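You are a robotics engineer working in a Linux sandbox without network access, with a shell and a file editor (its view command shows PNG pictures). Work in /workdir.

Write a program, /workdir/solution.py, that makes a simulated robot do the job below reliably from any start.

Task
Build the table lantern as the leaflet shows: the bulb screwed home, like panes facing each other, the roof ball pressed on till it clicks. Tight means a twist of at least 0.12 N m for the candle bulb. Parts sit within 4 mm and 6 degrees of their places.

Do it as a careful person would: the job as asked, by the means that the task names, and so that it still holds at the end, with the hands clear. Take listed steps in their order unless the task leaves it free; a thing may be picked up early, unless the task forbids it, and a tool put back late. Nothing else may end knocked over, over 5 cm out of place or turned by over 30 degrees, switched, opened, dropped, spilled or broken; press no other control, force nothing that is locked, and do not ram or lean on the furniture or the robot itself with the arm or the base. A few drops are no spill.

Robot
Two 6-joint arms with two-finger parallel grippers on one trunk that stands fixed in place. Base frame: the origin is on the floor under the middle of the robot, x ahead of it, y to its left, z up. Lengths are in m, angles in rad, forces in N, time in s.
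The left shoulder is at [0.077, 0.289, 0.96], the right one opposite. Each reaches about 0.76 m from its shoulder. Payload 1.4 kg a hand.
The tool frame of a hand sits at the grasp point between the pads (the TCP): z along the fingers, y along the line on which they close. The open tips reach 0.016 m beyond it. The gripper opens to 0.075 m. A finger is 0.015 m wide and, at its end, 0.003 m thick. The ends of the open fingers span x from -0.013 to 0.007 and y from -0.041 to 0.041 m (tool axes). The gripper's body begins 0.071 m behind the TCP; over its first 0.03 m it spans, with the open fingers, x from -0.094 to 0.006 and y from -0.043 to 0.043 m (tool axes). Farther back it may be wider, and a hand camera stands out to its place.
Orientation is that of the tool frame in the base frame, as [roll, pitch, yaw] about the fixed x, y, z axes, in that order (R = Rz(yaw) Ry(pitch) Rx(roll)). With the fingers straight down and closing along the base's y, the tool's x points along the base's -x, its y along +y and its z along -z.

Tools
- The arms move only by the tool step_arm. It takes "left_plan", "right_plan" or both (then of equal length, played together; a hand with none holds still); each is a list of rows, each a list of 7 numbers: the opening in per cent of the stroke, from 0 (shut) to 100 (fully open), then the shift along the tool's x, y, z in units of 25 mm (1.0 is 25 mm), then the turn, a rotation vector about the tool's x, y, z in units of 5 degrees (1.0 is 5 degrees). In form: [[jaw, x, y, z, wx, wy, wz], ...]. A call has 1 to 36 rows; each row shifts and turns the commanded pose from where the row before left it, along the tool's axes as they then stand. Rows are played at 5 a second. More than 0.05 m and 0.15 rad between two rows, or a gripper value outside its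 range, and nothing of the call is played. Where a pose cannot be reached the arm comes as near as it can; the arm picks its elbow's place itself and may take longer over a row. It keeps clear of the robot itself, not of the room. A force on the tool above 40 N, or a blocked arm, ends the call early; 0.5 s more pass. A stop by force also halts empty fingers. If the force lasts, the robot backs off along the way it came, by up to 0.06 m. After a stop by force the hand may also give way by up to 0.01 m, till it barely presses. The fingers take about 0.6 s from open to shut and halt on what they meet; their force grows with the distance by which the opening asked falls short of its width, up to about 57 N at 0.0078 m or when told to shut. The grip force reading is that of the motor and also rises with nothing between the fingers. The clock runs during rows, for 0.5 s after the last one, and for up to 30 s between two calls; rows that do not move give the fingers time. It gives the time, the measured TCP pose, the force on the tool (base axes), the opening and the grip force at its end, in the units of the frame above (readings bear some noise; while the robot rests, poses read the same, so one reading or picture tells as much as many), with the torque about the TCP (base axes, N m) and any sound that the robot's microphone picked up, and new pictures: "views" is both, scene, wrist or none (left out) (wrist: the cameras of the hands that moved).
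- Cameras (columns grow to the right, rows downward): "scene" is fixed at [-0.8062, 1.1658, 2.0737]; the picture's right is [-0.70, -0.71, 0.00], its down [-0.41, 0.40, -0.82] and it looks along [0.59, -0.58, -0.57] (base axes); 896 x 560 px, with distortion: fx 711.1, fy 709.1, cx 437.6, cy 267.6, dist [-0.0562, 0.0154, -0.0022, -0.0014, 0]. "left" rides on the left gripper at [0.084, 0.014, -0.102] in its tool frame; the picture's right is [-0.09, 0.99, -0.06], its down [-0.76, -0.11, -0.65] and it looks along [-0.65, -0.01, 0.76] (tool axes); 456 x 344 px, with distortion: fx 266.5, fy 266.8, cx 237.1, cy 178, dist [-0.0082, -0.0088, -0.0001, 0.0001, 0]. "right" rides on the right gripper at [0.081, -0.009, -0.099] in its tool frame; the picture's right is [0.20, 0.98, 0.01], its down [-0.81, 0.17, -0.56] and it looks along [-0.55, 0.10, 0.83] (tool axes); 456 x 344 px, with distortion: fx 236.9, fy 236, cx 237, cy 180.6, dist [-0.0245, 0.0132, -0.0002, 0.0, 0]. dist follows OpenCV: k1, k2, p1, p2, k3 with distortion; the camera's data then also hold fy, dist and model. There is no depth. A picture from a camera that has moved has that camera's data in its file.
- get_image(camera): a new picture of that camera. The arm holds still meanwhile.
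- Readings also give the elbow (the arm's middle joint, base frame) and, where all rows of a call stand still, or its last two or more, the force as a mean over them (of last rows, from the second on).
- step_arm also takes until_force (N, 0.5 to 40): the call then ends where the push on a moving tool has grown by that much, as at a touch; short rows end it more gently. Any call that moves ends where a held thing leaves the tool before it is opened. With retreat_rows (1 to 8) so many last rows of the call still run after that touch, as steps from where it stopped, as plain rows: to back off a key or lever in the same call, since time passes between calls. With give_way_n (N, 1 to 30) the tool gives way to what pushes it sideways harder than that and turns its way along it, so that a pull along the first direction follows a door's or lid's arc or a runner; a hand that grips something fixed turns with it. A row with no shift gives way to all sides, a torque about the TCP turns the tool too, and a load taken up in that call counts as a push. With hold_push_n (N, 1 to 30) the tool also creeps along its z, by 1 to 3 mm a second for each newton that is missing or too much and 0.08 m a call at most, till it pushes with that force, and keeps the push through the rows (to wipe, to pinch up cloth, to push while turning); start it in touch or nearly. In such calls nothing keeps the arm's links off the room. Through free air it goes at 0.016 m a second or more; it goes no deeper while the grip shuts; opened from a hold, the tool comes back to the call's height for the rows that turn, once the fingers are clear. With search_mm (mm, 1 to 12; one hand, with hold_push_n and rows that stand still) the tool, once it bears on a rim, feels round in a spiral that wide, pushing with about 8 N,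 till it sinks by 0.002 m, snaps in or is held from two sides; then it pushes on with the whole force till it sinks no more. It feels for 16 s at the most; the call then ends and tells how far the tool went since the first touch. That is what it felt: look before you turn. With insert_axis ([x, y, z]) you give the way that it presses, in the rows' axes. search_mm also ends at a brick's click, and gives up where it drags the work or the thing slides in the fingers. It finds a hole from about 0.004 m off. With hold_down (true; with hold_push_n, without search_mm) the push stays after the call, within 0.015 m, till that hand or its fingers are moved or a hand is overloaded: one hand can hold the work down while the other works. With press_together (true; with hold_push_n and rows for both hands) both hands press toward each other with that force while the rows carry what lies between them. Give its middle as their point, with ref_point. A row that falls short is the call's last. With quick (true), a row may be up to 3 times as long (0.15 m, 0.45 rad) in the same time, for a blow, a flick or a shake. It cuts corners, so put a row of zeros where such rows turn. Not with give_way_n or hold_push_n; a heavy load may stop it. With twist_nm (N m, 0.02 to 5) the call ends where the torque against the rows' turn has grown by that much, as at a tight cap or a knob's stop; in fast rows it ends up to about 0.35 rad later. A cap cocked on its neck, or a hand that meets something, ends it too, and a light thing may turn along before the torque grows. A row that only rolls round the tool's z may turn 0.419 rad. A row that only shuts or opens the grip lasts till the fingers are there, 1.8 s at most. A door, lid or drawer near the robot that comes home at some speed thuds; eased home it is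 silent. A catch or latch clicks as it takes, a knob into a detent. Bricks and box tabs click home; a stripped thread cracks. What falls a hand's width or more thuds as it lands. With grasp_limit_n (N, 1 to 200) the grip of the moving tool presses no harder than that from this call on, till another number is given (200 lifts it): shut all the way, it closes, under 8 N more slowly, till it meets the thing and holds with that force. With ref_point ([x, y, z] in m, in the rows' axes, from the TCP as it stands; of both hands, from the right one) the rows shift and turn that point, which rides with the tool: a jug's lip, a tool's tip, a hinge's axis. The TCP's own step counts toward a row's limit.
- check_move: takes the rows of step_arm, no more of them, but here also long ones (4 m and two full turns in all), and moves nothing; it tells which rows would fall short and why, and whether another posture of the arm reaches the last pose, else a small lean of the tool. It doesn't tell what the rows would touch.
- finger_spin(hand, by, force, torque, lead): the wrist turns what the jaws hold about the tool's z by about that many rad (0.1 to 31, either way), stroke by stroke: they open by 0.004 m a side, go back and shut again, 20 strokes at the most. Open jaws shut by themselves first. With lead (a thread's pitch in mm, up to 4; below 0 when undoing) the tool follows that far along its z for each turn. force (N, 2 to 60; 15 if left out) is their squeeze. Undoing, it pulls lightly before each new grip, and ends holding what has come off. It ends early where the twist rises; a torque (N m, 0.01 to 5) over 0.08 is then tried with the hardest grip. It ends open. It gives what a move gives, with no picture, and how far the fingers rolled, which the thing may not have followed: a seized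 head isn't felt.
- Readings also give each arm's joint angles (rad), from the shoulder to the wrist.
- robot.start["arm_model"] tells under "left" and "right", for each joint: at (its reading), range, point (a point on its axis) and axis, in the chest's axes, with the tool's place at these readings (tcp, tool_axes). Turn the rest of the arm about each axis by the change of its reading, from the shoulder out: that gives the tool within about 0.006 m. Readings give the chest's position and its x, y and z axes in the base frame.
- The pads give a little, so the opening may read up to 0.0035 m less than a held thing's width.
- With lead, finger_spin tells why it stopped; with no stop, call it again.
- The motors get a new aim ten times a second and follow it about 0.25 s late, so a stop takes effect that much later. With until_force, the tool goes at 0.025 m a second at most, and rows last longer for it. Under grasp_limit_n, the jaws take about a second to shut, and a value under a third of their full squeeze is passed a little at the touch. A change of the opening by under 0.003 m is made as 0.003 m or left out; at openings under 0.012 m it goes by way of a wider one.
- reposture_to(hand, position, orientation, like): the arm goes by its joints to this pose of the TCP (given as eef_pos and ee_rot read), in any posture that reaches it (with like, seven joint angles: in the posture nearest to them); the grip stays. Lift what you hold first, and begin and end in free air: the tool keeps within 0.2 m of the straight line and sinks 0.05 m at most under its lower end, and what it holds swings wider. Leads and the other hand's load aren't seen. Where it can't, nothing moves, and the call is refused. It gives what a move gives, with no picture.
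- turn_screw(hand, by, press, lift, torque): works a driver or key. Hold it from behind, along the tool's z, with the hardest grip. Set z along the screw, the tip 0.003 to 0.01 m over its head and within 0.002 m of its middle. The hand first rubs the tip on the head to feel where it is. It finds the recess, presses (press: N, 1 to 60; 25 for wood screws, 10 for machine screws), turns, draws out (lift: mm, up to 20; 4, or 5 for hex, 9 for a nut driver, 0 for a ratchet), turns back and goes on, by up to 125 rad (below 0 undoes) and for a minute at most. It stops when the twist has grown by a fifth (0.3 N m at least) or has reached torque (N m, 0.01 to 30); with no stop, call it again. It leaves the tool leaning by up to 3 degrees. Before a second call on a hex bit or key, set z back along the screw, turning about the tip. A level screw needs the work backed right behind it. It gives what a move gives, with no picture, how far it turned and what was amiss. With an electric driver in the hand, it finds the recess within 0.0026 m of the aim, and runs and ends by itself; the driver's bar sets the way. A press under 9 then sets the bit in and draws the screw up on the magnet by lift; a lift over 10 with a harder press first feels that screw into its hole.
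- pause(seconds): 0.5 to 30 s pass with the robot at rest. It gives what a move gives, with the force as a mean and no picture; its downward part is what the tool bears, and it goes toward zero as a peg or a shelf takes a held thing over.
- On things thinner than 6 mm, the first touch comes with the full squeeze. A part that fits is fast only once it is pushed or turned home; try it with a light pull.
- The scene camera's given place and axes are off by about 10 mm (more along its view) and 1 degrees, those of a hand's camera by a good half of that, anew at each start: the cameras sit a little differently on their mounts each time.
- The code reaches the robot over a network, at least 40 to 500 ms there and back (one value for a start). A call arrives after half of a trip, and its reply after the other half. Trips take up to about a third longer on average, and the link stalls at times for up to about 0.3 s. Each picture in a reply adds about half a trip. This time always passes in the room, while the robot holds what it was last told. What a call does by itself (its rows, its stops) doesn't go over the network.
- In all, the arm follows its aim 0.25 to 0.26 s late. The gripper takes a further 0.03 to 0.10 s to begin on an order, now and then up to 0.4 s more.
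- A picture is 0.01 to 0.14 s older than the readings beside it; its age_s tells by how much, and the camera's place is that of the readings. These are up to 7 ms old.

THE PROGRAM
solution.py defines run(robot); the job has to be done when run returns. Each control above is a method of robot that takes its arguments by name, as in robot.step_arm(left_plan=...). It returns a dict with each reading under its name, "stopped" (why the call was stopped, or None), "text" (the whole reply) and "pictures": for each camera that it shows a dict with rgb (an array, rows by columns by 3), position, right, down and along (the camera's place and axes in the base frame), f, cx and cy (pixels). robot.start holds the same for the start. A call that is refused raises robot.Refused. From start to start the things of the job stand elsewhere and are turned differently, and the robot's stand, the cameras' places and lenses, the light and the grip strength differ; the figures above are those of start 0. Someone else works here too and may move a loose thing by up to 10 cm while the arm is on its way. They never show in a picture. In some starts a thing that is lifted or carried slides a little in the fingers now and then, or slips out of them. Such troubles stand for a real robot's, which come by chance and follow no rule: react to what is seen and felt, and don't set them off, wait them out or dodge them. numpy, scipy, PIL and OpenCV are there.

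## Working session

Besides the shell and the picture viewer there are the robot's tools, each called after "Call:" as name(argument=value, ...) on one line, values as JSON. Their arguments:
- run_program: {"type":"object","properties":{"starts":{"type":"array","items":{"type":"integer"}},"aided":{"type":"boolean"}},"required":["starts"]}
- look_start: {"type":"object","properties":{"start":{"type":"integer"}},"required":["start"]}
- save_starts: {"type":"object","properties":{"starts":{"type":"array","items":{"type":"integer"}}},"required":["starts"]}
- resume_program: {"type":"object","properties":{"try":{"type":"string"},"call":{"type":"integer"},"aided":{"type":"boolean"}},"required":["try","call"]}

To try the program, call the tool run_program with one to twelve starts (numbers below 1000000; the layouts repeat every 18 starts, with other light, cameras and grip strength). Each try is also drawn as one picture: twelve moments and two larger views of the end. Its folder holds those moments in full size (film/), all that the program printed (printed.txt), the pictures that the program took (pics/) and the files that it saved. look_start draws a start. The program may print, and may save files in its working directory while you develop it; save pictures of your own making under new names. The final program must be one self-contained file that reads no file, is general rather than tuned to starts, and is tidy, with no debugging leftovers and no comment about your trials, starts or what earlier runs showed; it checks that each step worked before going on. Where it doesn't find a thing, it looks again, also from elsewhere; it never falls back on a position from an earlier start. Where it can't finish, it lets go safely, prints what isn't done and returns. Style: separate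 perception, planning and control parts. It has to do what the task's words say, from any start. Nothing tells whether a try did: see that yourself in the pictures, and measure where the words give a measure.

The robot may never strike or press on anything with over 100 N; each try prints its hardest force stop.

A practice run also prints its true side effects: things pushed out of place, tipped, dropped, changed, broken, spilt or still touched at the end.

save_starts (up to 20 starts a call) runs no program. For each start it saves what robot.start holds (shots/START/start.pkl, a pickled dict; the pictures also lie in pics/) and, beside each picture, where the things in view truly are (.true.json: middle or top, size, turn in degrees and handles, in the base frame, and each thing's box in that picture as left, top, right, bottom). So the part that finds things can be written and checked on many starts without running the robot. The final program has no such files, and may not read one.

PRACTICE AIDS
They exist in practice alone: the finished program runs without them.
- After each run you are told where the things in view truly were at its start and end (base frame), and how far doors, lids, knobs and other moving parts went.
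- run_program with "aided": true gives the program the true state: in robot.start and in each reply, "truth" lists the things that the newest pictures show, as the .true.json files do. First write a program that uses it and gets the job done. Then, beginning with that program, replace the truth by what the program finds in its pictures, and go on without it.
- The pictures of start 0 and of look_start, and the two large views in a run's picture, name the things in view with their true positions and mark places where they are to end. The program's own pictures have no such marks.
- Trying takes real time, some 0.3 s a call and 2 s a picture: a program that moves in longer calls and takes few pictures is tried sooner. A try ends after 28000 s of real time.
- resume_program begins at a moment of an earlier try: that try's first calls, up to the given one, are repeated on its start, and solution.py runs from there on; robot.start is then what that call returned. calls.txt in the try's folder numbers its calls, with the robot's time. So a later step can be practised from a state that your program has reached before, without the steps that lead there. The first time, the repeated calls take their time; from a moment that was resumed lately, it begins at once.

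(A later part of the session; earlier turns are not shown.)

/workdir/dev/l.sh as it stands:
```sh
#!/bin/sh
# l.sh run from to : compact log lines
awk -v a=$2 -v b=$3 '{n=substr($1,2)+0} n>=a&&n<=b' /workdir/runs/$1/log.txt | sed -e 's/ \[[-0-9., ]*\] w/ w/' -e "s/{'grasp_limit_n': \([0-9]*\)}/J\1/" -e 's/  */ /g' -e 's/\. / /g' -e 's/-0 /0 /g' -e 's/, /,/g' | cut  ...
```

Call:
run_program(starts=[72,73,74,75,76,77,78,79,80,81,82,83], aided=true)

```text
start 72: the program ran to its end; ended at 1458 s after 578 calls; force stops 0; side effects: none; picture: runs/033_start72/film.png
truly, at the start (base frame, m): lantern plinth middle [0.515, 0.046, 0.767], turned -87.0 degrees; grooved post middle [0.29, 0.185, 0.814], turned -82.0 degrees; grooved post middle [0.335, 0.191, 0.814], turned 8.0 degrees; grooved post middle [0.381, 0.198, 0.814], turned -172.0 degrees; grooved post middle [0.426, 0.205, 0.814], turned -82.0 degrees; lantern pane middle [0.414, -0.176, 0.799], turned -82.0 degrees; lantern pane middle [0.459, -0.169, 0.799], turned -82.0 degrees; lantern pane middle [0.499, -0.163, 0.799], turned -82.0 degrees; lantern pane middle [0.533, -0.158, 0.799], turned -82.0 degrees; top frame middle [0.337, -0.049, 0.745], turned -75.0 degrees; copper roof middle [0.332, -0.208, 0.768], turned -73.0 degrees; candle bulb middle [0.23, 0.176, 0.788], turned 98.0 degrees; roof ball middle [0.544, -0.073, 0.748], turned -45.0 degrees; black neck sleeve middle [0.447, -0.311, 0.746], turned -115.0 degrees; glazed ball middle [0.481, -0.382, 0.761], turned -35.0 degrees; brass foot cup middle [0.466, -0.509, 0.745], turned -66.0 degrees
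truly, at the end (base frame, m): lantern plinth middle [0.323, 0.027, 0.767], turned -85.0 degrees; grooved post middle [0.269, 0.073, 0.822], turned 95.0 degrees; grooved post middle [0.278, -0.027, 0.822], turned -175.0 degrees; lantern pane middle [0.273, 0.023, 0.825], turned -84.0 degrees; top frame middle [0.323, 0.028, 0.887], turned -84.0 degrees; copper roof middle [0.324, 0.029, 0.916], turned -174.0 degrees; roof ball middle [0.324, 0.029, 0.952], turned -143.0 degrees; glazed ball middle [0.481, -0.382, 0.761], turned -35.0 degrees; black neck sleeve middle [0.447, -0.311, 0.746], turned -115.0 degrees; brass foot cup middle [0.466, -0.509, 0.745], turned -66.0 degrees; brass-footed lampholder middle [0.582, -0.503, 0.76], turned 94.0 degrees; maple barrel middle [0.561, -0.621, 0.751], turned -74.0 degrees
truly, parts that move: white spares box lid flap turns from 90 (shut) to 0 (open) degrees: 0 at the start, 0 to 0 on the way, 0 at the end
The lantern is built.

start 73: the program ran to its end; ended at 1476 s after 588 calls; force stops 0; side effects: none; picture: runs/033_start73/film.png
truly, at the start (base frame, m): lantern plinth middle [0.52, -0.116, 0.767], turned -148.0 degrees; grooved post middle [0.343, 0.103, 0.817], turned -97.0 degrees; grooved post middle [0.391, 0.097, 0.817], turned -7.0 degrees; grooved post middle [0.44, 0.091, 0.817], turned 173.0 degrees; grooved post middle [0.488, 0.084, 0.817], turned -97.0 degrees; lantern pane middle [0.369, -0.279, 0.801], turned -97.0 degrees; lantern pane middle [0.412, -0.284, 0.801], turned -97.0 degrees; lantern pane middle [0.454, -0.289, 0.801], turned -97.0 degrees; lantern pane middle [0.497, -0.295, 0.801], turned -97.0 degrees; top frame middle [0.297, -0.044, 0.743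], turned -98.0 degrees; copper roof middle [0.279, -0.253, 0.768], turned -103.0 degrees; candle bulb middle [0.279, 0.111, 0.789], turned 83.0 degrees; roof ball middle [0.428, 0.198, 0.746], turned 178.0 degrees; white spares box right lid wing middle [0.563, 0.623, 0.738], turned to 0.0 degrees (shut 90.0, open 0.0); bulb packet middle [0.654, 0.402, 0.755], turned 16.0 degrees
truly, at the end (base frame, m): lantern plinth middle [0.322, -0.044, 0.767], turned 180.0 degrees; grooved post middle [0.376, 0.009, 0.825], turned 0.0 degrees; lantern pane middle [0.323, 0.01, 0.828], turned 180.0 degrees; top frame middle [0.323, -0.044, 0.895], turned 0.0 degrees; copper roof middle [0.324, -0.045, 0.926], turned -90.0 degrees; roof ball middle [0.324, -0.045, 0.963], turned 87.0 degrees; black neck sleeve middle [0.396, -0.49, 0.743], turned -100.0 degrees; glazed ball middle [0.42, -0.554, 0.758], turned -121.0 degrees; brass foot cup middle [0.33, -0.611, 0.743], turned -59.0 degrees; brass-footed lampholder middle [0.421, -0.653, 0.757], turned 42.0 degrees; bulb packet middle [0.654, 0.402, 0.755], turned 16.0 degrees; linen shade middle [0.63, -0.529, 0.781], turned -64.0 degrees; maple barrel middle [0.323, -0.732, 0.75], turned -85.0 degrees
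truly, parts that move: white spares box right lid wing turns from 90 (shut) to 0 (open) degrees: 0 at the start, 0 to 0 on the way, 0 at the end
The lantern is built.

start 74: the program ran to its end; ended at 1509 s after 607 calls; force stops 0; side effects: none; picture: runs/033_start74/film.png
truly, at the start (base frame, m): lantern plinth middle [0.577, -0.071, 0.763], turned -132.0 degrees; grooved post middle [0.429, 0.093, 0.812], turned -97.0 degrees; grooved post middle [0.477, 0.087, 0.812], turned -7.0 degrees; grooved post middle [0.524, 0.081, 0.812], turned 173.0 degrees; grooved post middle [0.572, 0.075, 0.812], turned -97.0 degrees; lantern pane middle [0.575, -0.303, 0.796], turned -97.0 degrees; lantern pane middle [0.498, -0.294, 0.796], turned -97.0 degrees; lantern pane middle [0.539, -0.299, 0.796], turned -97.0 degrees; lantern pane middle [0.45, -0.288, 0.796], turned -97.0 degrees; top frame middle [0.363, -0.071, 0.739], turned -93.0 degrees; copper roof middle [0.359, -0.271, 0.764], turned -101.0 degrees; candle bulb middle [0.367, 0.101, 0.785], turned 83.0 degrees; roof ball middle [0.487, 0.206, 0.743], turned -121.0 degrees; glazed ball middle [0.468, -0.505, 0.756], turned -125.0 degrees; brass foot cup middle [0.424, -0.619, 0.738], turned -129.0 degrees; black neck sleeve middle [0.542, -0.439, 0.74], turned -139.0 degrees
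truly, at the end (base frame, m): lantern plinth middle [0.37, -0.06, 0.763], turned -97.0 degrees; grooved post middle [0.415, -0.118, 0.82], turned -97.0 degrees; grooved post middle [0.428, -0.015, 0.82], turned -7.0 degrees; grooved post middle [0.325, -0.002, 0.82], turned 83.0 degrees; grooved post middle [0.312, -0.105, 0.82], turned 173.0 degrees; lantern pane middle [0.319, -0.054, 0.823], turned -97.0 degrees; lantern pane middle [0.377, -0.008, 0.823], turned 173.0 degrees; lantern pane middle [0.363, -0.111, 0.823], turned 173.0 degrees; top frame middle [0.37, -0.06, 0.888], turned -98.0 degrees; copper roof middle [0.37, -0.06, 0.918], turned -98.0 degrees; roof ball middle [0.37, -0.06, 0.955], turned 128.0 degrees; glazed ball middle [0.468, -0.505, 0.756], turned -125.0 degrees; black neck sleeve middle [0.542, -0.439, 0.74], turned -139.0 degrees; brass foot cup middle [0.424, -0.619, 0.738], turned -129.0 degrees; linen shade middle [0.634, -0.523, 0.779], turned -40.0 degrees; brass-footed lampholder middle [0.582, -0.636, 0.755], turned 43.0 degrees
The lantern is built.

start 75: the program ran to its end; ended at 1649 s after 631 calls; force stops 0; side effects: none; picture: runs/033_start75/film.png
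truly, at the start (base frame, m): lantern plinth middle [0.54, -0.011, 0.77], turned 98.0 degrees; grooved post middle [0.355, 0.121, 0.823], turned -90.0 degrees; grooved post middle [0.406, 0.121, 0.823], turned 0.0 degrees; grooved post middle [0.458, 0.121, 0.823], turned 180.0 degrees; grooved post middle [0.509, 0.12, 0.823], turned -90.0 degrees; lantern pane middle [0.418, -0.254, 0.806], turned -90.0 degrees; lantern pane middle [0.515, -0.255, 0.806], turned -90.0 degrees; lantern pane middle [0.47, -0.255, 0.806], turned -90.0 degrees; lantern pane middle [0.554, -0.255, 0.806], turned -90.0 degrees; top frame middle [0.328, -0.032, 0.745], turned -93.0 degrees; copper roof middle [0.315, -0.223, 0.771], turned -87.0 degrees; candle bulb middle [0.287, 0.122, 0.794], turned 90.0 degrees; roof ball middle [0.396, 0.2, 0.749], turned 112.0 degrees; black neck sleeve middle [0.43, -0.385, 0.745], turned -50.0 degrees
truly, at the end (base frame, m): lantern plinth middle [0.333, -0.027, 0.77], turned 90.0 degrees; grooved post middle [0.389, -0.083, 0.832], turned -89.0 degrees; grooved post middle [0.277, -0.083, 0.832], turned -180.0 degrees; lantern pane middle [0.333, -0.083, 0.835], turned -180.0 degrees; top frame middle [0.334, -0.026, 0.905], turned 90.0 degrees; copper roof middle [0.334, -0.026, 0.938], turned -90.0 degrees; roof ball middle [0.334, -0.026, 0.978], turned -175.0 degrees; glazed ball middle [0.445, -0.468, 0.761], turned -97.0 degrees; black neck sleeve middle [0.43, -0.385, 0.745], turned -50.0 degrees; brass foot cup middle [0.489, -0.602, 0.744], turned -53.0 degrees; bulb packet middle [0.575, 0.517, 0.755], turned 29.0 degrees; brass-footed lampholder middle [0.575, -0.531, 0.759], turned 82.0 degrees; white spares box right lid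 wing middle [0.514, 0.664, 0.74], turned to 0.0 degrees (shut 90.0, open 0.0)
truly, parts that move: white spares box right lid wing turns from 90 (shut) to 0 (open) degrees: 0 at the start, 0 to 0 on the way, 0 at the end; white spares box lid flap turns from 90 (shut) to 0 (open) degrees: 0 at the start, 0 to 0 on the way, 0 at the end
amber pane 1: the pane does not go all the way down
The lantern is built.

start 76: the program ran to its end; ended at 2090 s after 801 calls; force stops 0; side effects: none; picture: runs/033_start76/film.png
truly, at the start (base frame, m): lantern plinth middle [0.528, 0.042, 0.769], turned -56.0 degrees; grooved post middle [0.329, 0.145, 0.819], turned -85.0 degrees; grooved post middle [0.378, 0.15, 0.819], turned 5.0 degrees; grooved post middle [0.428, 0.155, 0.819], turned -175.0 degrees; grooved post middle [0.477, 0.159, 0.819], turned -85.0 degrees; lantern pane middle [0.481, -0.217, 0.803], turned 95.0 degrees; lantern pane middle [0.524, -0.213, 0.803], turned -85.0 degrees; lantern pane middle [0.431, -0.222, 0.803], turned 95.0 degrees; lantern pane middle [0.561, -0.209, 0.803], turned -85.0 degrees; top frame middle [0.306, 0.013, 0.744], turned -87.0 degrees; copper roof middle [0.325, -0.171, 0.77], turned -93.0 degrees; candle bulb middle [0.264, 0.139, 0.791], turned 95.0 degrees; roof ball middle [0.614, -0.252, 0.748], turned -112.0 degrees; glazed ball middle [0.463, -0.466, 0.761], turned -120.0 degrees; black neck sleeve middle [0.452, -0.339, 0.745], turned -106.0 degrees; brass foot cup middle [0.482, -0.578, 0.743], turned -78.0 degrees
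truly, at the end (base frame, m): lantern plinth middle [0.319, 0.004, 0.769], turned -84.0 degrees; grooved post middle [0.379, -0.043, 0.827], turned -84.0 degrees; grooved post middle [0.259, 0.051, 0.827], turned 97.0 degrees; lantern pane middle [0.265, -0.002, 0.831], turned 97.0 degrees; lantern pane middle [0.325, -0.049, 0.831], turned 7.0 degrees; top frame middle [0.319, 0.003, 0.898], turned -174.0 degrees; copper roof middle [0.318, 0.002, 0.93], turned -84.0 degrees; roof ball middle [0.318, 0.002, 0.968], turned -115.0 degrees; glazed ball middle [0.463, -0.466, 0.761], turned -120.0 degrees; black neck sleeve middle [0.452, -0.339, 0.745], turned -106.0 degrees; brass foot cup middle [0.482, -0.578, 0.743], turned -78.0 degrees; bulb packet middle [0.596, 0.524, 0.755], turned 51.0 degrees; maple barrel middle [0.482, -0.657, 0.751], turned -31.0 degrees; brass-footed lampholder middle [0.585, -0.573, 0.76], turned 133.0 degrees; white spares box right lid wing middle [0.431, 0.701, 0.739], turned to 0.0 degrees (shut 90.0, open 0.0); white spares box lid flap middle [0.557, 0.635, 0.739], turned to 0.0 degrees (shut 90.0, open 0.0)
truly, parts that move: white spares box right lid wing turns from 90 (shut) to 0 (open) degrees: 0 at the start, 0 to 0 on the way, 0 at the end; white spares box lid flap turns from 90 (shut) to 0 (open) degrees: 0 at the start, 0 to 0 on the way, 0 at the end
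setting the plinth within reach: the frame is no longer where it was
amber pane 2: the pane does not go all the way down
amber pane 2: the pane does not go all the way down
amber pane 2: the pane does not go all the way down
amber pane 2: the pane does not go all the way down
amber pane 2: the pane does not go all the way down
pressing the roof ball on: the ball is no longer where it was
The lantern is built.

start 77: the program ran to its end; ended at 1536 s after 607 calls; force stops 0; side effects: none; picture: runs/033_start77/film.png
truly, at the start (base frame, m): lantern plinth middle [0.459, -0.104, 0.774], turned -99.0 degrees; grooved post middle [0.349, 0.066, 0.819], turned -101.0 degrees; grooved post middle [0.393, 0.058, 0.819], turned -11.0 degrees; grooved post middle [0.437, 0.049, 0.819], turned 169.0 degrees; grooved post middle [0.481, 0.04, 0.819], turned -101.0 degrees; lantern pane middle [0.344, -0.315, 0.805], turned -101.0 degrees; lantern pane middle [0.459, -0.338, 0.805], turned 79.0 degrees; lantern pane middle [0.388, -0.324, 0.805], turned -101.0 degrees; lantern pane middle [0.426, -0.331, 0.805], turned 79.0 degrees; top frame middle [0.272, -0.063, 0.752], turned -103.0 degrees; copper roof middle [0.236, -0.284, 0.775], turned -111.0 degrees; candle bulb middle [0.292, 0.078, 0.794], turned 79.0 degrees; roof ball middle [0.564, -0.161, 0.755], turned 45.0 degrees; black neck sleeve middle [0.317, -0.496, 0.753], turned -130.0 degrees; glazed ball middle [0.378, -0.53, 0.767], turned -149.0 degrees; bulb packet middle [0.642, 0.354, 0.764], turned -63.0 degrees
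truly, at the end (base frame, m): lantern plinth middle [0.312, -0.064, 0.774], turned -99.0 degrees; grooved post middle [0.368, -0.024, 0.827], turned -10.0 degrees; grooved post middle [0.256, -0.104, 0.827], turned 170.0 degrees; lantern pane middle [0.32, -0.017, 0.83], turned -10.0 degrees; top frame middle [0.312, -0.064, 0.891], turned 81.0 degrees; copper roof middle [0.312, -0.064, 0.919], turned -98.0 degrees; roof ball middle [0.312, -0.064, 0.954], turned -119.0 degrees; black neck sleeve middle [0.317, -0.496, 0.753], turned -130.0 degrees; glazed ball middle [0.378, -0.53, 0.767], turned -149.0 degrees; brass-footed lampholder middle [0.379, -0.632, 0.767], turned 70.0 degrees; brass foot cup middle [0.299, -0.658, 0.752], turned -100.0 degrees; linen shade middle [0.56, -0.597, 0.79], turned -104.0 degrees; bulb packet middle [0.642, 0.354, 0.764], turned -63.0 degrees; white spares box right lid wing middle [0.602, 0.57, 0.747], turned to 0.0 degrees (shut 90.0, open 0.0)
truly, parts that move: white spares box right lid wing turns from 90 (shut) to 0 (open) degrees: 0 at the start, 0 to 0 on the way, 0 at the end
The lantern is built.

start 78: the program ran to its end; ended at 1641 s after 657 calls; force stops 0; side effects: none; picture: runs/033_start78/film.png
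truly, at the start (base frame, m): lantern plinth middle [0.549, 0.097, 0.763], turned -77.0 degrees; grooved post middle [0.33, 0.203, 0.813], turned -81.0 degrees; grooved post middle [0.379, 0.21, 0.813], turned 9.0 degrees; grooved post middle [0.428, 0.217, 0.813], turned -171.0 degrees; grooved post middle [0.477, 0.225, 0.813], turned -81.0 degrees; lantern pane middle [0.58, -0.139, 0.797], turned -81.0 degrees; lantern pane middle [0.544, -0.144, 0.797], turned -81.0 degrees; lantern pane middle [0.501, -0.151, 0.797], turned -81.0 degrees; lantern pane middle [0.452, -0.158, 0.797], turned -81.0 degrees; top frame middle [0.348, 0.087, 0.738], turned -73.0 degrees; copper roof middle [0.319, -0.153, 0.764], turned 94.0 degrees; candle bulb middle [0.266, 0.193, 0.785], turned 99.0 degrees; roof ball middle [0.617, -0.038, 0.742], turned 37.0 degrees; glazed ball middle [0.488, -0.416, 0.755], turned -126.0 degrees; bulb packet middle [0.532, 0.579, 0.751], turned 63.0 degrees; white spares box right lid wing middle [0.402, 0.763, 0.733], turned to 0.0 degrees (shut 90.0, open 0.0)
truly, at the end (base frame, m): lantern plinth middle [0.338, 0.045, 0.763], turned -82.0 degrees; grooved post middle [0.384, 0.105, 0.821], turned 8.0 degrees; grooved post middle [0.278, 0.091, 0.821], turned 98.0 degrees; grooved post middle [0.292, -0.016, 0.821], turned -172.0 degrees; lantern pane middle [0.331, 0.098, 0.825], turned -172.0 degrees; lantern pane middle [0.285, 0.038, 0.825], turned -83.0 degrees; top frame middle [0.338, 0.045, 0.892], turned 98.0 degrees; copper roof middle [0.339, 0.044, 0.923], turned 98.0 degrees; roof ball middle [0.339, 0.044, 0.961], turned -172.0 degrees; glazed ball middle [0.488, -0.416, 0.755], turned -126.0 degrees; black neck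 sleeve middle [0.526, -0.282, 0.739], turned -27.0 degrees; brass foot cup middle [0.534, -0.514, 0.738], turned -83.0 degrees; bulb packet middle [0.532, 0.579, 0.751], turned 63.0 degrees; maple barrel middle [0.561, -0.604, 0.747], turned -97.0 degrees; brass-footed lampholder middle [0.66, -0.434, 0.753], turned 83.0 degrees
truly, parts that move: white spares box right lid wing turns from 90 (shut) to 0 (open) degrees: 0 at the start, 0 to 0 on the way, 0 at the end
setting the plinth within reach: the frame is no longer where it was
setting the plinth within reach: the frame is no longer where it was
The lantern is built.

start 79: the program ran to its end; ended at 1639 s after 596 calls; force stops 0; side effects: none; picture: runs/033_start79/film.png
truly, at the start (base frame, m): lantern plinth middle [0.501, 0.028, 0.777], turned -73.0 degrees; grooved post middle [0.344, 0.148, 0.826], turned -87.0 degrees; grooved post middle [0.392, 0.15, 0.826], turned 3.0 degrees; grooved post middle [0.439, 0.153, 0.826], turned -177.0 degrees; grooved post middle [0.486, 0.155, 0.826], turned -87.0 degrees; lantern pane middle [0.43, -0.223, 0.81], turned -87.0 degrees; lantern pane middle [0.555, -0.217, 0.81], turned 93.0 degrees; lantern pane middle [0.478, -0.221, 0.81], turned -87.0 degrees; lantern pane middle [0.519, -0.219, 0.81], turned 93.0 degrees; top frame middle [0.313, 0.017, 0.754], turned -87.0 degrees; copper roof middle [0.324, -0.209, 0.778], turned 176.0 degrees; candle bulb middle [0.282, 0.145, 0.799], turned 93.0 degrees; roof ball middle [0.557, -0.136, 0.757], turned -12.0 degrees; black neck sleeve middle [0.489, -0.331, 0.755], turned -122.0 degrees; bulb packet middle [0.542, 0.546, 0.765], turned 5.0 degrees; glazed ball middle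 [0.447, -0.493, 0.769], turned -88.0 degrees
truly, at the end (base frame, m): lantern plinth middle [0.344, -0.018, 0.777], turned -89.0 degrees; grooved post middle [0.395, 0.034, 0.834], turned 1.0 degrees; grooved post middle [0.293, 0.033, 0.834], turned 91.0 degrees; grooved post middle [0.293, -0.07, 0.834], turned -179.0 degrees; lantern pane middle [0.345, 0.034, 0.837], turned 0.0 degrees; top frame middle [0.345, -0.018, 0.902], turned -179.0 degrees; copper roof middle [0.345, -0.018, 0.932], turned 91.0 degrees; roof ball middle [0.345, -0.018, 0.969], turned -145.0 degrees; glazed ball middle [0.447, -0.493, 0.769], turned -88.0 degrees; black neck sleeve middle [0.489, -0.331, 0.755], turned -122.0 degrees; brass foot cup middle [0.459, -0.575, 0.753], turned -70.0 degrees; bulb packet middle [0.542, 0.546, 0.765], turned 5.0 degrees; brass-footed lampholder middle [0.584, -0.611, 0.768], turned 88.0 degrees; linen shade middle [0.688, -0.47, 0.795], turned -107.0 degrees; maple barrel middle [0.511, -0.691, 0.762], turned -117.0 degrees; white spares box lid flap middle [0.593, 0.627, 0.749], turned to 0.0 degrees (shut 90.0, open 0.0)
truly, parts that move: white spares box lid flap turns from 90 (shut) to 0 (open) degrees: 0 at the start, 0 to 0 on the way, 0 at the end; white spares box right lid wing turns from 90 (shut) to 0 (open) degrees: 0 at the start, 0 to 0 on the way, 0 at the end
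The lantern is built.

start 80: the program ran to its end; ended at 1541 s after 591 calls; force stops 0; side effects: none; picture: runs/033_start80/film.png
truly, at the start (base frame, m): lantern plinth middle [0.507, -0.242, 0.77], turned -54.0 degrees; grooved post middle [0.32, -0.135, 0.82], turned -76.0 degrees; grooved post middle [0.367, -0.123, 0.82], turned 14.0 degrees; grooved post middle [0.415, -0.112, 0.82], turned -166.0 degrees; grooved post middle [0.462, -0.1, 0.82], turned -76.0 degrees; lantern pane middle [0.474, -0.483, 0.804], turned -76.0 degrees; lantern pane middle [0.562, -0.462, 0.804], turned -76.0 degrees; lantern pane middle [0.521, -0.472, 0.804], turned -76.0 degrees; lantern pane middle [0.598, -0.453, 0.804], turned -76.0 degrees; top frame middle [0.326, -0.275, 0.746], turned -73.0 degrees; copper roof middle [0.347, -0.457, 0.771], turned 15.0 degrees; candle bulb middle [0.258, -0.149, 0.792], turned 104.0 degrees; roof ball middle [0.628, -0.172, 0.749], turned 40.0 degrees; black neck sleeve middle [0.573, -0.594, 0.747], turned -109.0 degrees; bulb packet middle [0.492, 0.266, 0.758], turned 28.0 degrees; glazed ball middle [0.543, -0.74, 0.763], turned -88.0 degrees
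truly, at the end (base frame, m): lantern plinth middle [0.372, -0.286, 0.77], turned -53.0 degrees; grooved post middle [0.361, -0.36, 0.828], turned -143.0 degrees; grooved post middle [0.298, -0.275, 0.828], turned 127.0 degrees; grooved post middle [0.446, -0.297, 0.828], turned -53.0 degrees; lantern pane middle [0.404, -0.328, 0.831], turned 37.0 degrees; lantern pane middle [0.33, -0.316, 0.831], turned -53.0 degrees; top frame middle [0.372, -0.286, 0.897], turned -53.0 degrees; copper roof middle [0.372, -0.287, 0.928], turned 37.0 degrees; roof ball middle [0.372, -0.287, 0.966], turned 153.0 degrees; white spares box right lid wing middle [0.341, 0.43, 0.741], turned to 0.0 degrees (shut 90.0, open 0.0); white spares box right back ear middle [0.311, 0.513, 0.741], turned to 0.0 degrees (shut 90.0, open 0.0); white spares box lid middle [0.457, 0.461, 0.741], turned to 0.0 degrees (shut 90.0, open 0.0); white spares box lid flap middle [0.476, 0.382, 0.741], turned to 0.0 degrees (shut 90.0, open 0.0); white spares box back wall middle [0.437, 0.543, 0.741], turned to -0.0 degrees (shut 90.0, open 0.0); white spares box right side middle [0.289, 0.6, 0.741], turned to 0.0 degrees (shut 90.0, open 0.0); white spares box middle [0.416, 0.631, 0.741], turned -166.0 degrees
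truly, parts that move: white spares box right lid wing turns from 90 (shut) to 0 (open) degrees: 0 at the start, 0 to 0 on the way, 0 at the end; white spares box lid flap turns from 90 (shut) to 0 (open) degrees: 0 at the start, 0 to 0 on the way, 0 at the end; white spares box right back ear turns from 90 (shut) to 0 (open) degrees: 0 at the start, 0 to 0 on the way, 0 at the end; white spares box lid turns from 90 (shut) to 0 (open) degrees: 0 at the start, 0 to 0 on the way, 0 at the end; white spares box back wall turns from 90 (shut) to 0 (open) degrees: -0 at the start, -0 to -0 on the way, -0 at the end; white spares box left lid wing turns from 90 (shut) to 0 (open) degrees: 0 at the start, 0 to 0 on the way, 0 at the end; white spares box left back ear turns from 90 (shut) to 0 (open) degrees: 0 at the start, 0 to 0 on the way, 0 at the end; white spares box right side turns from 90 (shut) to 0 (open) degrees: 0 at the start, 0 to 0 on the way, 0 at the end
setting the plinth within reach: something has been moved where the frame is to go
The lantern is built.

start 81: the program ran to its end; ended at 1814 s after 704 calls; force stops 0; side effects: none; picture: runs/033_start81/film.png
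truly, at the start (base frame, m): lantern plinth middle [0.577, -0.008, 0.767], turned -122.0 degrees; grooved post middle [0.548, 0.227, 0.819], turned -137.0 degrees; grooved post middle [0.583, 0.19, 0.819], turned -47.0 degrees; grooved post middle [0.618, 0.153, 0.819], turned 133.0 degrees; grooved post middle [0.653, 0.116, 0.819], turned -137.0 degrees; lantern pane middle [0.322, -0.079, 0.802], turned -137.0 degrees; lantern pane middle [0.383, -0.144, 0.802], turned -137.0 degrees; lantern pane middle [0.352, -0.111, 0.802], turned -137.0 degrees; lantern pane middle [0.414, -0.176, 0.802], turned -137.0 degrees; top frame middle [0.46, 0.161, 0.742], turned -132.0 degrees; copper roof middle [0.249, -0.008, 0.768], turned -143.0 degrees; candle bulb middle [0.502, 0.276, 0.79], turned 43.0 degrees; roof ball middle [0.49, -0.154, 0.745], turned -129.0 degrees; black neck sleeve middle [0.254, -0.283, 0.742], turned -145.0 degrees; glazed ball middle [0.202, -0.32, 0.758], turned -161.0 degrees; linen shade middle [0.349, -0.425, 0.78], turned 176.0 degrees
truly, at the end (base frame, m): lantern plinth middle [0.41, 0.097, 0.767], turned -100.0 degrees; grooved post middle [0.456, 0.033, 0.827], turned -100.0 degrees; grooved post middle [0.474, 0.143, 0.827], turned -10.0 degrees; grooved post middle [0.365, 0.162, 0.827], turned 80.0 degrees; lantern pane middle [0.42, 0.151, 0.831], turned -10.0 degrees; lantern pane middle [0.465, 0.088, 0.831], turned -100.0 degrees; top frame middle [0.411, 0.097, 0.9], turned 80.0 degrees; copper roof middle [0.411, 0.096, 0.932], turned 170.0 degrees; roof ball middle [0.411, 0.096, 0.972], turned -96.0 degrees; linen shade middle [0.349, -0.425, 0.78], turned 176.0 degrees; brass-footed lampholder middle [0.199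, -0.409, 0.755], turned -9.0 degrees; glazed ball middle [0.202, -0.32, 0.758], turned -161.0 degrees; black neck sleeve middle [0.254, -0.283, 0.742], turned -145.0 degrees; brass foot cup middle [0.094, -0.314, 0.741], turned -105.0 degrees; leaflet middle [0.327, -0.724, 0.868], turned -137.0 degrees; round lamp foot middle [0.115, -0.566, 0.826], turned -174.0 degrees
The lantern is built.

start 82: the program ran to its end; ended at 1730 s after 663 calls; force stops 0; side effects: none; picture: runs/033_start82/film.png
truly, at the start (base frame, m): lantern plinth middle [0.566, -0.036, 0.759], turned -17.0 degrees; grooved post middle [0.56, 0.204, 0.806], turned -136.0 degrees; grooved post middle [0.593, 0.17, 0.806], turned -46.0 degrees; grooved post middle [0.625, 0.137, 0.806], turned 134.0 degrees; grooved post middle [0.658, 0.104, 0.806], turned -136.0 degrees; lantern pane middle [0.402, -0.17, 0.791], turned 44.0 degrees; lantern pane middle [0.373, -0.141, 0.791], turned -136.0 degrees; lantern pane middle [0.426, -0.195, 0.791], turned 44.0 degrees; lantern pane middle [0.341, -0.108, 0.791], turned -136.0 degrees; top frame middle [0.468, 0.127, 0.736], turned -40.0 degrees; copper roof middle [0.254, -0.03, 0.76], turned -137.0 degrees; candle bulb middle [0.518, 0.247, 0.78], turned 44.0 degrees; roof ball middle [0.49, -0.354, 0.74], turned -105.0 degrees; black neck sleeve middle [0.321, -0.273, 0.737], turned -170.0 degrees; glazed ball middle [0.168, -0.292, 0.751], turned -83.0 degrees; linen shade middle [0.348, -0.394, 0.776], turned -176.0 degrees
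truly, at the end (base frame, m): lantern plinth middle [0.413, 0.065, 0.759], turned -82.0 degrees; grooved post middle [0.456, 0.122, 0.814], turned 8.0 degrees; grooved post middle [0.356, 0.109, 0.814], turned 98.0 degrees; grooved post middle [0.469, 0.023, 0.814], turned -82.0 degrees; lantern pane middle [0.463, 0.072, 0.817], turned 98.0 degrees; lantern pane middle [0.407, 0.115, 0.817], turned 7.0 degrees; top frame middle [0.412, 0.065, 0.88], turned 8.0 degrees; copper roof middle [0.412, 0.065, 0.91], turned -172.0 degrees; roof ball middle [0.412, 0.065, 0.946], turned 130.0 degrees; linen shade middle [0.348, -0.394, 0.776], turned -176.0 degrees; brass-footed lampholder middle [0.233, -0.422, 0.753], turned 45.0 degrees; black neck sleeve middle [0.321, -0.273, 0.737], turned -170.0 degrees; glazed ball middle [0.168, -0.292, 0.751], turned -83.0 degrees; brass foot cup middle [0.142, -0.402, 0.737], turned -105.0 degrees; leaflet middle [0.349, -0.715, 0.863], turned -131.0 degrees; round lamp foot middle [0.137, -0.567, 0.832], turned -146.0 degrees
The lantern is built.

start 83: the program ran to its end; ended at 1761 s after 670 calls; force stops 0; side effects: none; picture: runs/033_start83/film.png
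truly, at the start (base frame, m): lantern plinth middle [0.581, -0.163, 0.777], turned 148.0 degrees; grooved post middle [0.451, 0.058, 0.823], turned -101.0 degrees; grooved post middle [0.496, 0.049, 0.823], turned -11.0 degrees; grooved post middle [0.541, 0.041, 0.823], turned 169.0 degrees; grooved post middle [0.585, 0.032, 0.823], turned -101.0 degrees; lantern pane middle [0.494, -0.332, 0.808], turned 79.0 degrees; lantern pane middle [0.533, -0.34, 0.808], turned -101.0 degrees; lantern pane middle [0.449, -0.324, 0.808], turned 79.0 degrees; lantern pane middle [0.566, -0.346, 0.808], turned -101.0 degrees; top frame middle [0.405, -0.094, 0.755], turned 171.0 degrees; copper roof middle [0.354, -0.304, 0.778], turned -102.0 degrees; candle bulb middle [0.393, 0.069, 0.798], turned 79.0 degrees; roof ball middle [0.391, 0.14, 0.758], turned -101.0 degrees; black neck sleeve middle [0.491, -0.473, 0.755], turned -139.0 degrees
truly, at the end (base frame, m): lantern plinth middle [0.396, -0.114, 0.777], turned 164.0 degrees; grooved post middle [0.335, -0.148, 0.831], turned 164.0 degrees; grooved post middle [0.457, -0.081, 0.831], turned -16.0 degrees; grooved post middle [0.362, -0.053, 0.831], turned 74.0 degrees; grooved post middle [0.43, -0.176, 0.831], turned -106.0 degrees; lantern pane middle [0.349, -0.1, 0.834], turned 74.0 degrees; lantern pane middle [0.41, -0.067, 0.834], turned -16.0 degrees; lantern pane middle [0.382, -0.162, 0.834], turned 164.0 degrees; top frame middle [0.396, -0.114, 0.896], turned 164.0 degrees; copper roof middle [0.397, -0.115, 0.925], turned 164.0 degrees; roof ball middle [0.397, -0.115, 0.96], turned 138.0 degrees; glazed ball middle [0.4, -0.542, 0.769], turned -56.0 degrees; black neck sleeve middle [0.491,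 -0.473, 0.755], turned -139.0 degrees; brass-footed lampholder middle [0.487, -0.665, 0.77], turned 101.0 degrees; linen shade middle [0.598, -0.586, 0.794], turned -135.0 degrees; brass foot cup middle [0.382, -0.705, 0.754], turned -120.0 degrees
pressing the roof ball on: the ball does not sit where it should
The lantern is built.
```

```bash
cd /workdir; cp -r src src_033; python dev/sum.py 033 | cut -c1-260; cat dev/sum.py
```

```text
start72 |0@0 |1@23 frL30 >pl plL0 >ta frR30 >ta |2@88 buL29 >plx1 buL0 |3@176 poL7 >plx1 |4@203 poL7 >plx1 |5@233 poL7 >plx1 |6@263 poL8 >plx1 |7@294 paR23 >plx1 |8@328 paR30 >plx1 |9@363 paR23 >plx1 |10@396 paR30 >plx1 |11@432 frL20 >plx1 |12@463 roR20 >plx1 
start73 |0@0 |1@24 frR30 >pl plR0 >ta frR35 >ta |2@95 buL1 >plx2 buR1 |3@186 poL14 >plx1 |4@222 poL7 >plx1 |5@254 poL7 >plx1 |6@284 poR15 >plx1 |7@318 paR23 >plx2 |8@357 paR23 >plx1 |9@392 paR30 >plx1 |10@426 paR30 >plx1 |11@460 frR25 >plx1 |12@491 roR15 >plx2
start74 |0@0 |1@24 frR30 >pl plR20 >ta frR30 >ta |2@90 buL10 >plx1 buR1 |3@180 poL15 >plx1 |4@224 poL15 >plx2 |5@259 poR22 >plx1 |6@294 poL22 >plx1 |7@322 paR15 >plx1 |8@355 paR37 >plx1 |9@392 paR30 >plx4 |10@437 paR23 >plx1 |11@473 frR10 >plx1 |12@504 roR20 >
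start75 |0@0 |1@23 frR30 >pl plL30 >ta frR20 >ta |2@95 buL0 >plx1 buR1 |3@193 poL14 >plx4 |4@241 poL7 >plx1 |5@276 poL22 >plx4 |6@323 poL15 >plx1 |7@357 paR23 >plx1 {387: pane does not go all way down} >plx1 |8@407 paR30 >plx1 |9@445 paR23 >plx1 |10@479 paR30 
start76 |0@0 |1@24 frR30 >pl plL20 LOST:frame@65 >ta frR35 {80: frame is no longer where it was} frR35 >ta |2@110 buL1 >plx1 buL1 |3@187 poL7 >plx2 |4@220 poL7 >plx2 |5@259 poL7 >plx1 |6@288 poL15 >plx1 |7@319 paR23 >plx1 |8@354 paR30 >plx1 {388: pane does not
start77 |0@0 |1@23 frR30 >pl plR0 >ta frR35 >ta |2@83 buL10 >plx1 buR1 |3@171 poL15 >plx1 |4@206 poL7 >plx1 |5@239 poL7 >plx1 |6@269 poR15 >plx1 |7@300 paR22 >plx1 |8@331 paR30 >plx1 |9@365 paR23 >plx1 |10@402 paR23 >plx1 |11@434 frR25 >plx1 |12@464 roR5 >plx1
start78 |0@0 |1@24 frR35 {27: frame is no longer where it was} frR35 {29: frame is no longer where it was} frR35 >pl plL20 >ta frR25 >ta |2@104 buL1 >plx1 buL1 |3@187 poL7 >plx2 |4@220 poL7 >plx1 |5@254 poL7 >plx1 |6@286 poL15 >plx1 |7@318 paR23 >plx1 |8@353 p
start79 |0@0 |1@24 frR30 >pl plL20 >ta frL35 >ta |2@97 buL9 >plx1 buR1 |3@190 poL14 >plx1 |4@226 poL7 >plx1 |5@259 poL7 >plx1 |6@292 poL15 >plx1 |7@326 paR15 >plx1 |8@358 paR30 >plx1 |9@392 paR15 >plx1 |10@428 paR23 >plx1 |11@462 frL40 >plx1 |12@493 roR20 >plx
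start80 |0@0 |1@23 frR30 LOST:roof@25 >pl {34: something has been moved where frame is to g} >pl plR0 >ta frR35 >ta |2@94 buR20 >plx1 buR1 |3@172 poR7 >plx1 |4@205 poR7 >plx1 |5@237 poR7 >plx6 |6@291 poR7 >plx1 |7@325 paR30 >plx1 |8@360 paR23 >plx1 |9@395 paR2
start81 |0@0 |1@24 frL35 >pl plR30 >ta frR35 >ta |2@99 buL1 >plx1 buL1 |3@204 poL22 >plx1 |4@245 poL22 >plx1 |5@292 poL37 >plx3 poL1 |6@344 poL45 >plx2 poL15 >plx2 |7@412 paL23 >plx1 |8@444 paR37 >plx2 |9@480 paR30 >plx2 |10@518 paR44 >plx1 |11@553 frR35 >plx2
start82 |0@0 |1@24 frR30 >pl plL30 >ta frR35 >ta |2@107 buL1 >plx1 buL0 |3@198 poL15 >plx1 |4@244 poL22 >plx1 |5@290 poL30 >plx1 poL0 |6@338 poL37 >plx2 poL7 |7@397 paR30 >plx1 |8@431 paR45 >plx1 |9@467 paR22 >plx1 |10@500 paL16 >plx1 |11@535 frR30 >plx1 |12@5
start83 |0@0 |1@23 frR30 >pl plR20 >ta frR35 >ta |2@84 buR10 >plx1 buR0 |3@169 poL22 >plx2 |4@217 poL22 >plx2 |5@261 poL23 >plx1 |6@294 poL45 >plx1 poR7 |7@341 paR23 >plx1 |8@374 paR30 >plx2 |9@414 paR30 >plx1 |10@447 paR22 >plx1 |11@478 frR15 >plx1 |12@508 ro
"""python dev/sum.py 028 : compact summary of the logs"""
import sys,glob,re
for d in sorted(glob.glob(f'/workdir/runs/{sys.argv[1]}_*'),key=lambda d:int(d.split('start')[1])):
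    if len(sys.argv)>2 and d.split('start')[1] not in sys.argv[2:]: continue
    out=[];pokes=0;lost=set()
    try: L=open(d+'/log.txt').read().split('\n')
    except FileNotFoundError: continue
    for l in L:
        m=re.match(r'\[(\d+)\] (.*)',l)
        if not m:
            if 'Error' in l: out.append('CRASH '+l[:120])
            continue
        c,t=m.groups();w=t.split()
        if w[0]=='STEP': out.append('|%s@%s'%(w[1],c))
        elif w[0]=='REACH': out.append(w[1][:2]+w[2][0].upper()+t.split('tilt ')[1].split()[0])
        elif w[0]=='PLACE': out.append('>'+w[3][:2]);pokes=0
        elif w[0]=='POKE': pokes+=1
        elif w[0]=='threaded': out[-1]+='x%d'%pokes
        elif w[0]=='SETBACK': out.append('{%s: %s}'%(c,t[8:].replace('the ','')[:44]))
        elif w[0]=='REFUSED': out.append('{%s: %s}'%(c,t[:80]))
        elif w[0]=='look':
            now=set(re.findall(r'LOST:(\w+(?: rack)?)',t))
            out+=['LOST:%s@%s'%(k,c) for k in now-lost];lost=now
        elif '!!' in t and 'torque against' not in t and 'the torque' not in t: out.append('<%s: %s>'%(c,t.split('!!',1)[1][:70]))
    print(d.split('_')[-1],*out,'END@'+c)
```

```bash
cd /workdir; python dev/sum.py 033 | sed 's/.*|12@/|12@/' | cut -c1-240; cat dev/hooks.py | head -90; ls runs/033_start76 | head -30
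```

```text
|12@463 roR20 >plx1 |13@489 LOST:ball@494 baR19 >ta LOST:ball@526 baR16 >rox1 baL5 <572: heard: snap> |14@576 END@578
|12@491 roR15 >plx2 |13@524 LOST:ball@529 baL21 >rox2 baR8 <582: heard: snap> |14@586 END@588
|12@504 roR20 >plx1 |13@536 LOST:ball@540 baL3 >rox5 baR9 <601: heard: snap> |14@605 END@607
|12@544 roR25 >plx1 |13@575 LOST:ball@579 baR30 >rox1 baR5 <625: heard: snap> |14@629 END@631
|12@677 roR20 >plx1 |13@711 LOST:ball@716 baR35 {725: ball is no longer where it was} LOST:ball@727 baR35 >rox1 baR1 <795: heard: snap> |14@799 END@801
|12@464 roR5 >plx1 |13@495 LOST:ball@501 baR19 >ta LOST:ball@549 baR25 >rox2 baR10 <601: heard: snap> |14@605 END@607
|12@542 roR20 >plx2 |13@575 LOST:ball@579 baR35 >ta LOST:ball@608 baR21 >rox1 baL9 <651: heard: snap> |14@655 END@657
|12@493 roR20 >plx2 |13@524 LOST:ball@528 baR21 >rox1 baR9 <590: heard: snap> |14@594 END@596
|12@495 roR14 >plx1 |13@524 LOST:ball@529 baR35 >rox2 baR10 <586: heard: snap> |14@590 END@591
|12@590 roR35 >plx1 |13@622 LOST:ball@626 baR1 >rox6 baL5 <698: heard: snap> |14@702 END@704
|12@566 roR35 >plx1 |13@596 LOST:ball@601 baR20 >rox4 baL11 <657: heard: snap> |14@661 END@663
|12@508 roR20 >plx1 |13@538 LOST:ball@542 baL10 >ta LOST:ball@567 baL4 >rox1 {601: ball does not sit where it should} LOST:ball@605 baL73 >rox3 baR10 <665: heard: snap> |14@669 END@670


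# ---- DEV HOOKS
import pickle,time,base64,zlib,traceback,json
np.set_printoptions(precision=2,suppress=True,linewidth=190)
REC=[];CALLS=[0];T00=time.time()
def say(*a):
    with open('log.txt','a') as f: print('[%d]'%CALLS[0],*a,file=f)
def dump_world(w):
    B=w.bodies
    def one(k,v):
        if v is None: return v
        if k=='parent': return B.index(v)
        if k in('origin','goal'): return (B.index(v[0]),)+tuple(v[1:])
        if k=='grasp': return tuple(v)
        if k=='shape': return [n for n in SHAPES if SHAPES[n] is v][0]
        return v.copy() if isinstance(v,np.ndarray) else v
    return dict(scale=w.scale,cov=w.covariance.copy(),ground=w.ground,readings=w.readings,
        bodies=[{k:one(k,v) for k,v in b.__dict__.items()} for b in B],
        arms={s:dict(errors=a.errors.copy(),joints=a.joints,levers=a.levers,width=a.width) for s,a in w.arms.items()})
def load_world(start,d):
    w=World(start);n=len(w.bodies)
    w.bodies+=[Body(b['kind'],None,None,None) for b in d['bodies'][n:]]
    for b,e in zip(w.bodies,d['bodies']):
        b.__dict__.update(e);b.parent=None if e['parent'] is None else w.bodies[e['parent']];b.shape=SHAPES[e.get('shape',b.kind)]
        if b.origin: b.origin=Seat(w.bodies[b.origin[0]],*b.origin[1:])
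        if getattr(b,'goal',None): b.goal=Seat(w.bodies[b.goal[0]],*b.goal[1:])
        if b.grasp: b.grasp=Grasp(*b.grasp[:4])
    w.scale,w.covariance,w.ground,w.readings,w.cache=d['scale'],d['cov'].astype(float),d['ground'],d['readings'],{}
    for s,a in w.arms.items(): a.__dict__.update({k:np.copy(v) if k!='width' else v for k,v in d['arms'][s].items()})
    return w
def slim(start,truth=False):
    s={k:v for k,v in start.items() if k!='pictures' and (truth or k!='truth')}
    s['pictures']={c:{k:v for k,v in p.items() if k!='rgb'} for c,p in start['pictures'].items()};return s
class Spy:
    def __init__(s,robot): s._r=robot;s.start=robot.start;s.Refused=robot.Refused;s.world=None;s.truth=None
    def __getattr__(s,name):
        def f(**k):
            try: r=getattr(s._r,name)(**k)
            except s.Refused as e: say('REFUSED',e);raise
            CALLS[0]+=1
            side=k.get('hand') or k.get('camera') or ('left' if 'left_plan' in k else 'right')
            if name not in('check_move','get_image'):
                extra=[l for l in r['text'].split('\n') if l and not l.startswith(('left_','right_','chest','t:','truth')) and 'allow a turn' not in l and 'stops so far' not in l]
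                say('   .',side[0],len(k.get(side+'_plan',[])),{a:(np.round(b,2).tolist() if not isinstance(b,(str,bool)) else b) for a,b in k.items() if 'plan' not in a and a!='hand'} or '','t%.0f'%r['t'],np.round(np.array(r[side+'_eef_pos'])*1e3,1),r[side+'_ft_force'],r[side+'_wrist_torque'],'w%.1f'%(r[side+'_gripper_width']*1e3),r[side+'_grip_force'],*['!!'+e for e in extra])
                with open('moves.pkl','ab') as o: pickle.dump((CALLS[0],name,k,{a:b for a,b in r.items() if a not in('pictures','truth')},dict(s.drive.aims)),o)
            if r.get('pictures'):
                d=dump_world(s.world);d['cov']=d['cov'].astype(np.float32);s.truth=r.get('truth')
                with open('rec.pkl','ab') as o: pickle.dump((CALLS[0],slim(r,True),d),o)
            return r
        return f
def vec(p): return np.round(to_vector(p)/np.repeat([MM,DEG],3),1)
def tl(T): return round((np.pi-lean_of(T))/DEG)
aft.pkl
calls.txt
ck0.pkl
ck1.pkl
ck10.pkl
ck11.pkl
ck12.pkl
ck13.pkl
ck14.pkl
ck2.pkl
ck3.pkl
ck4.pkl
ck5.pkl
ck6.pkl
ck7.pkl
ck8.pkl
ck9.pkl
film
film.png
log.txt
moves.pkl
pics
printed.txt
rec.pkl
solution.py
```

```bash
cd /workdir; python dev/sum.py 033 76; W=170 dev/l.sh 033_start76 354 410
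```

```text
start76 |0@0 |1@24 frR30 >pl plL20 LOST:frame@65 >ta frR35 {80: frame is no longer where it was} frR35 >ta |2@110 buL1 >plx1 buL1 |3@187 poL7 >plx2 |4@220 poL7 >plx2 |5@259 poL7 >plx1 |6@288 poL15 >plx1 |7@319 paR23 >plx1 |8@354 paR30 >plx1 {388: pane does not go all way down} >plx1 {410: pane does not go all way down} >pax1 paR24 >plx1 {465: pane does not go all way down} >plx1 {488: pane does not go all way down} >plx1 {512: pane does not go all way down} >pax1 paR23 >plx1 |9@568 paR30 >plx1 |10@606 paR30 >plx1 |11@645 frR29 >plx1 |12@677 roR20 >plx1 |13@711 LOST:ball@716 baR35 {725: ball is no longer where it was} LOST:ball@727 baR35 >rox1 baR1 <795: heard: snap> |14@799 END@801
[354] look l scen 0.89/430 pane 0.53/26 d[0 0 -1.3 0 -0.2 -0.1]
[354] SITS pane True [-3.3 -2 -1 0.5 0.1 0.1] TRUTH [0.266,-0.001,0.831] est-true [-5 3 -2.] yaw 98.0 tilt 0
[354] STEP 8 amber pane 2 cpu 70
[354] REACH pane right cost 1.2 [ 0 0 106 -173.9 0 46.6] tilt 30 w 3.1
[355]  l 32 t943 [ 338.3 397.9 1033.4] [1.8,1.1,0.5] w3.6 0.0
[356]  r 25 t950 [427 -97.2 961.4] [-4.6,-0.6,-1.1] w21.3 0.1
[357]  r 24 t955 [ 526.8 -231.5 881.9] [0.3,-0.6,0.6] w21.3 0.2
[358] look r scen 0.88/699 pane 0.94/76 d[0 0 0 0 0 -0.]
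[359]  r 6 t957 [ 523.2 -209 844.9] [-0.1,0.0,1.8] w21.3 0.1
[360] look r scen 0.90/513 pane 0.82/89 d[0 0 0 0 0 0.]
[361]  r 5 t959 [ 514.8 -210.8 838.7] [5.7,-0.3,-1.2] w21.3 0.1
[362]  r 5 t960 [ 517.9 -211 845.3] [5.0,0.1,-0.5] w21.3 0.0
[363]  r 5 t962 [ 517.8 -210.9 845.6] [1.3,0.3,-2.0] w21.3 0.0
[364]  r 5 t964 [ 517.4 -212.2 848.2] [2.2,0.8,-0.2] w21.3 0.0
[364] grasp err [ 0.3 1 0.5 -0.2 0 0.2] TRUTH [0.524,-0.213,0.803] est-true [-2 2 -5.] yaw -85.0 tilt 3
[365]  r 3 J200 t965 [ 518.5 -211.9 849.1] [5.0,1.5,1.1] w2.1 51.3
[366]  r 5 t967 [ 518.3 -209.9 848.7] [5.8,-0.1,1.6] w2.1 50.6
[367]  r 6 t968 [ 515.9 -210.4 871.3] [0.8,-0.5,-1.8] w2.1 50.5
[368]  r 6 t970 [ 517.9 -209.4 877.3] [3.8,0.1,-1.0] w2.1 50.9
[369] look r scen 0.86/684 pane 0.92/77 d[-0.2 0.1 0.1 0.1 0.3 -0.3]
[369] in hand [ 0.4 0.1 0 0.2 -0.3 0.2]
[369] PLACE pane on plinth [370 13.9 767.9 -0.5 0.6 -82.3]
[370]  r 25 t976 [ 366.7 14.8 1017.5] [2.9,1.3,0.6] w2.1 50.8
[371] look r scen 0.92/329 pane 0.96/78 d[ 0.1 0 -0.1 0 -0.1 0 ]
[371] in hand [ 0.5 0.1 0 0.2 -0.2 0.2]
[372]  l 23 t983 [ 332.2 232.1 1008.1] [3.3,-0.2,2.1] w3.6 0.0
[373]  l 23 t988 [ 262.9 101.3 1005.7] [0.8,-1.3,2.2] w3.6 0.0
[374] look l scen 0.87/481 pane 0.82/80 d[ 1.9 0 0.8 0 -0.1 0.2]
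[375]  r 12 t991 [ 371.8 18.2 1010.1] [4.8,3.7,2.5] w2.1 50.8
[376] look r scen 0.91/340 pane 0.92/77 d[0 0 0 0 0 0.]
[377] look l scen 0.87/475 pane 0.76/83 d[0 0 0 0 0 0.]
[377] POKE
[378]  r 15 t995 [369.4 15.4 994.6] [4.6,2.8,1.3] w2.1 50.7
[378] threaded [-0.6 0.1 -4.4 1.4 0.2 -0.4] 
[379]  r 5 t997 [372.5 17.4 981.3] [-2.2,-1.6,0.9] w2.1 51.3
[380]  r 19 t1001 [372.8 17.3 979.2] [-4.6,-2.2,-3.1] w2.1 51.3
[381]  r 13 t1004 [373.4 18.3 900.9] [-1.1,-1.2,1.9] w2.1 51.2
[382]  r 8 t1007 [372.6 18.6 894.5] [3.0,-0.5,8.3] w2.1 50.8
[383]  r 8 t1009 [371.9 17.8 892.7] [0.3,-1.9,12.4] w2.4 51.6
[384] look r scen 0.70/445 pane 0.79/19 d[-0.2 0 -0.1 0 0 0.1]
[385]  r 6 t1011 [372 18 891.9] [-4.1,-6.6,14.0] w2.4 51.1
[386]  r 7 t1013 [372 18.2 890.5] [-1.6,-5.1,19.3] w2.4 51.3
[387] look r scen 0.67/441 pane 0.85/19 d[-0.2 0 0 0 -0.1 0.2]
[388] look l scen 0.67/391 pane 0.52/19 d[-0.8 0 0.8 0 0.6 0 ]
[388] SETBACK the pane does not go all the way down
[389]  r 18 t1018 [ 372.3 16.8 1022 ] [-4.0,-3.7,-3.2] w2.1 50.6
[389] PLACE pane on plinth [370.2 14 768 -0.5 0.6 -82.4]
[390]  l 25 t1024 [ 333.7 210.4 1015.8] [-3.0,-0.7,-3.6] w3.6 0.0
[391]  l 25 t1029 [ 338.3 400.3 1033.1] [-5.0,-1.8,-4.9] w3.6 0.2
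[392]  r 6 t1031 [ 373.3 15.3 1021.4] [0.4,-0.1,-0.2] w2.1 51.1
[393] look r scen 0.92/332 pane 0.84/77 d[ 0.3 -0.1 -0.2 0 -0.1 -0.4]
[393] in hand [ 1.4 0 -2.1 0 -0.7 0.2]
[394]  l 29 t1039 [ 278.1 126.5 1102.6] [1.4,1.4,1.0] w3.6 0.0
[395]  l 29 t1046 [ 230.8 50.6 1024.4] [1.3,-1.9,2.7] w3.6 0.1
[396] look l scen 0.87/522 pane 0.72/117 d[ 1 0.2 -0.1 0.1 -0.5 -0.1]
[397]  r 12 t1049 [ 372.4 15.3 1006.5] [4.6,2.0,2.1] w2.1 51.0
[398] look r scen 0.93/327 pane 0.95/77 d[ 0.1 0 0 0 0 0 ]
[399] look l scen 0.88/496 pane 0.74/113 d[ 0.1 0 0 0 0 0 ]
[399] POKE
[400]  r 15 t1053 [368.9 17.7 995.1] [4.3,1.9,1.4] w2.1 50.7
[400] threaded [-3 -0.6 -3.7 1.4 0.3 -0.5] 
[401]  r 5 t1055 [372.6 18.8 980.2] [-0.4,0.3,0.0] w2.1 51.2
[402]  r 19 t1059 [372.3 17.1 979.5] [-3.4,-3.7,-2.4] w2.1 51.4
[403]  r 13 t1062 [372.1 19.1 898.1] [-3.6,-2.7,-0.5] w2.1 50.8
[404]  r 7 t1064 [372.9 18.4 894.1] [1.3,-0.1,7.9] w2.1 51.4
[405]  r 8 t1067 [373.1 18.1 892.8] [0.8,-0.6,13.2] w2.4 51.3
[406] look r scen 0.66/435 pane 0.90/22 d[-0.2 0 -0.1 0 0 0.1]
[407]  r 6 t1069 [372.4 18.6 891.6] [0.4,-3.2,15.9] w2.4 51.6
[408]  r 7 t1071 [372.5 18.2 890.5] [-1.7,-4.9,20.4] w2.4 50.7
[409] look r scen 0.64/438 pane 0.83/19 d[-0.2 0 -0.1 0 -0.1 0.2]
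[410] look l scen 0.69/406 pane 0.67/25 d[-2.4 0 0.5 0 0.9 -0.2]
[410] SETBACK the pane does not go all the way down
```

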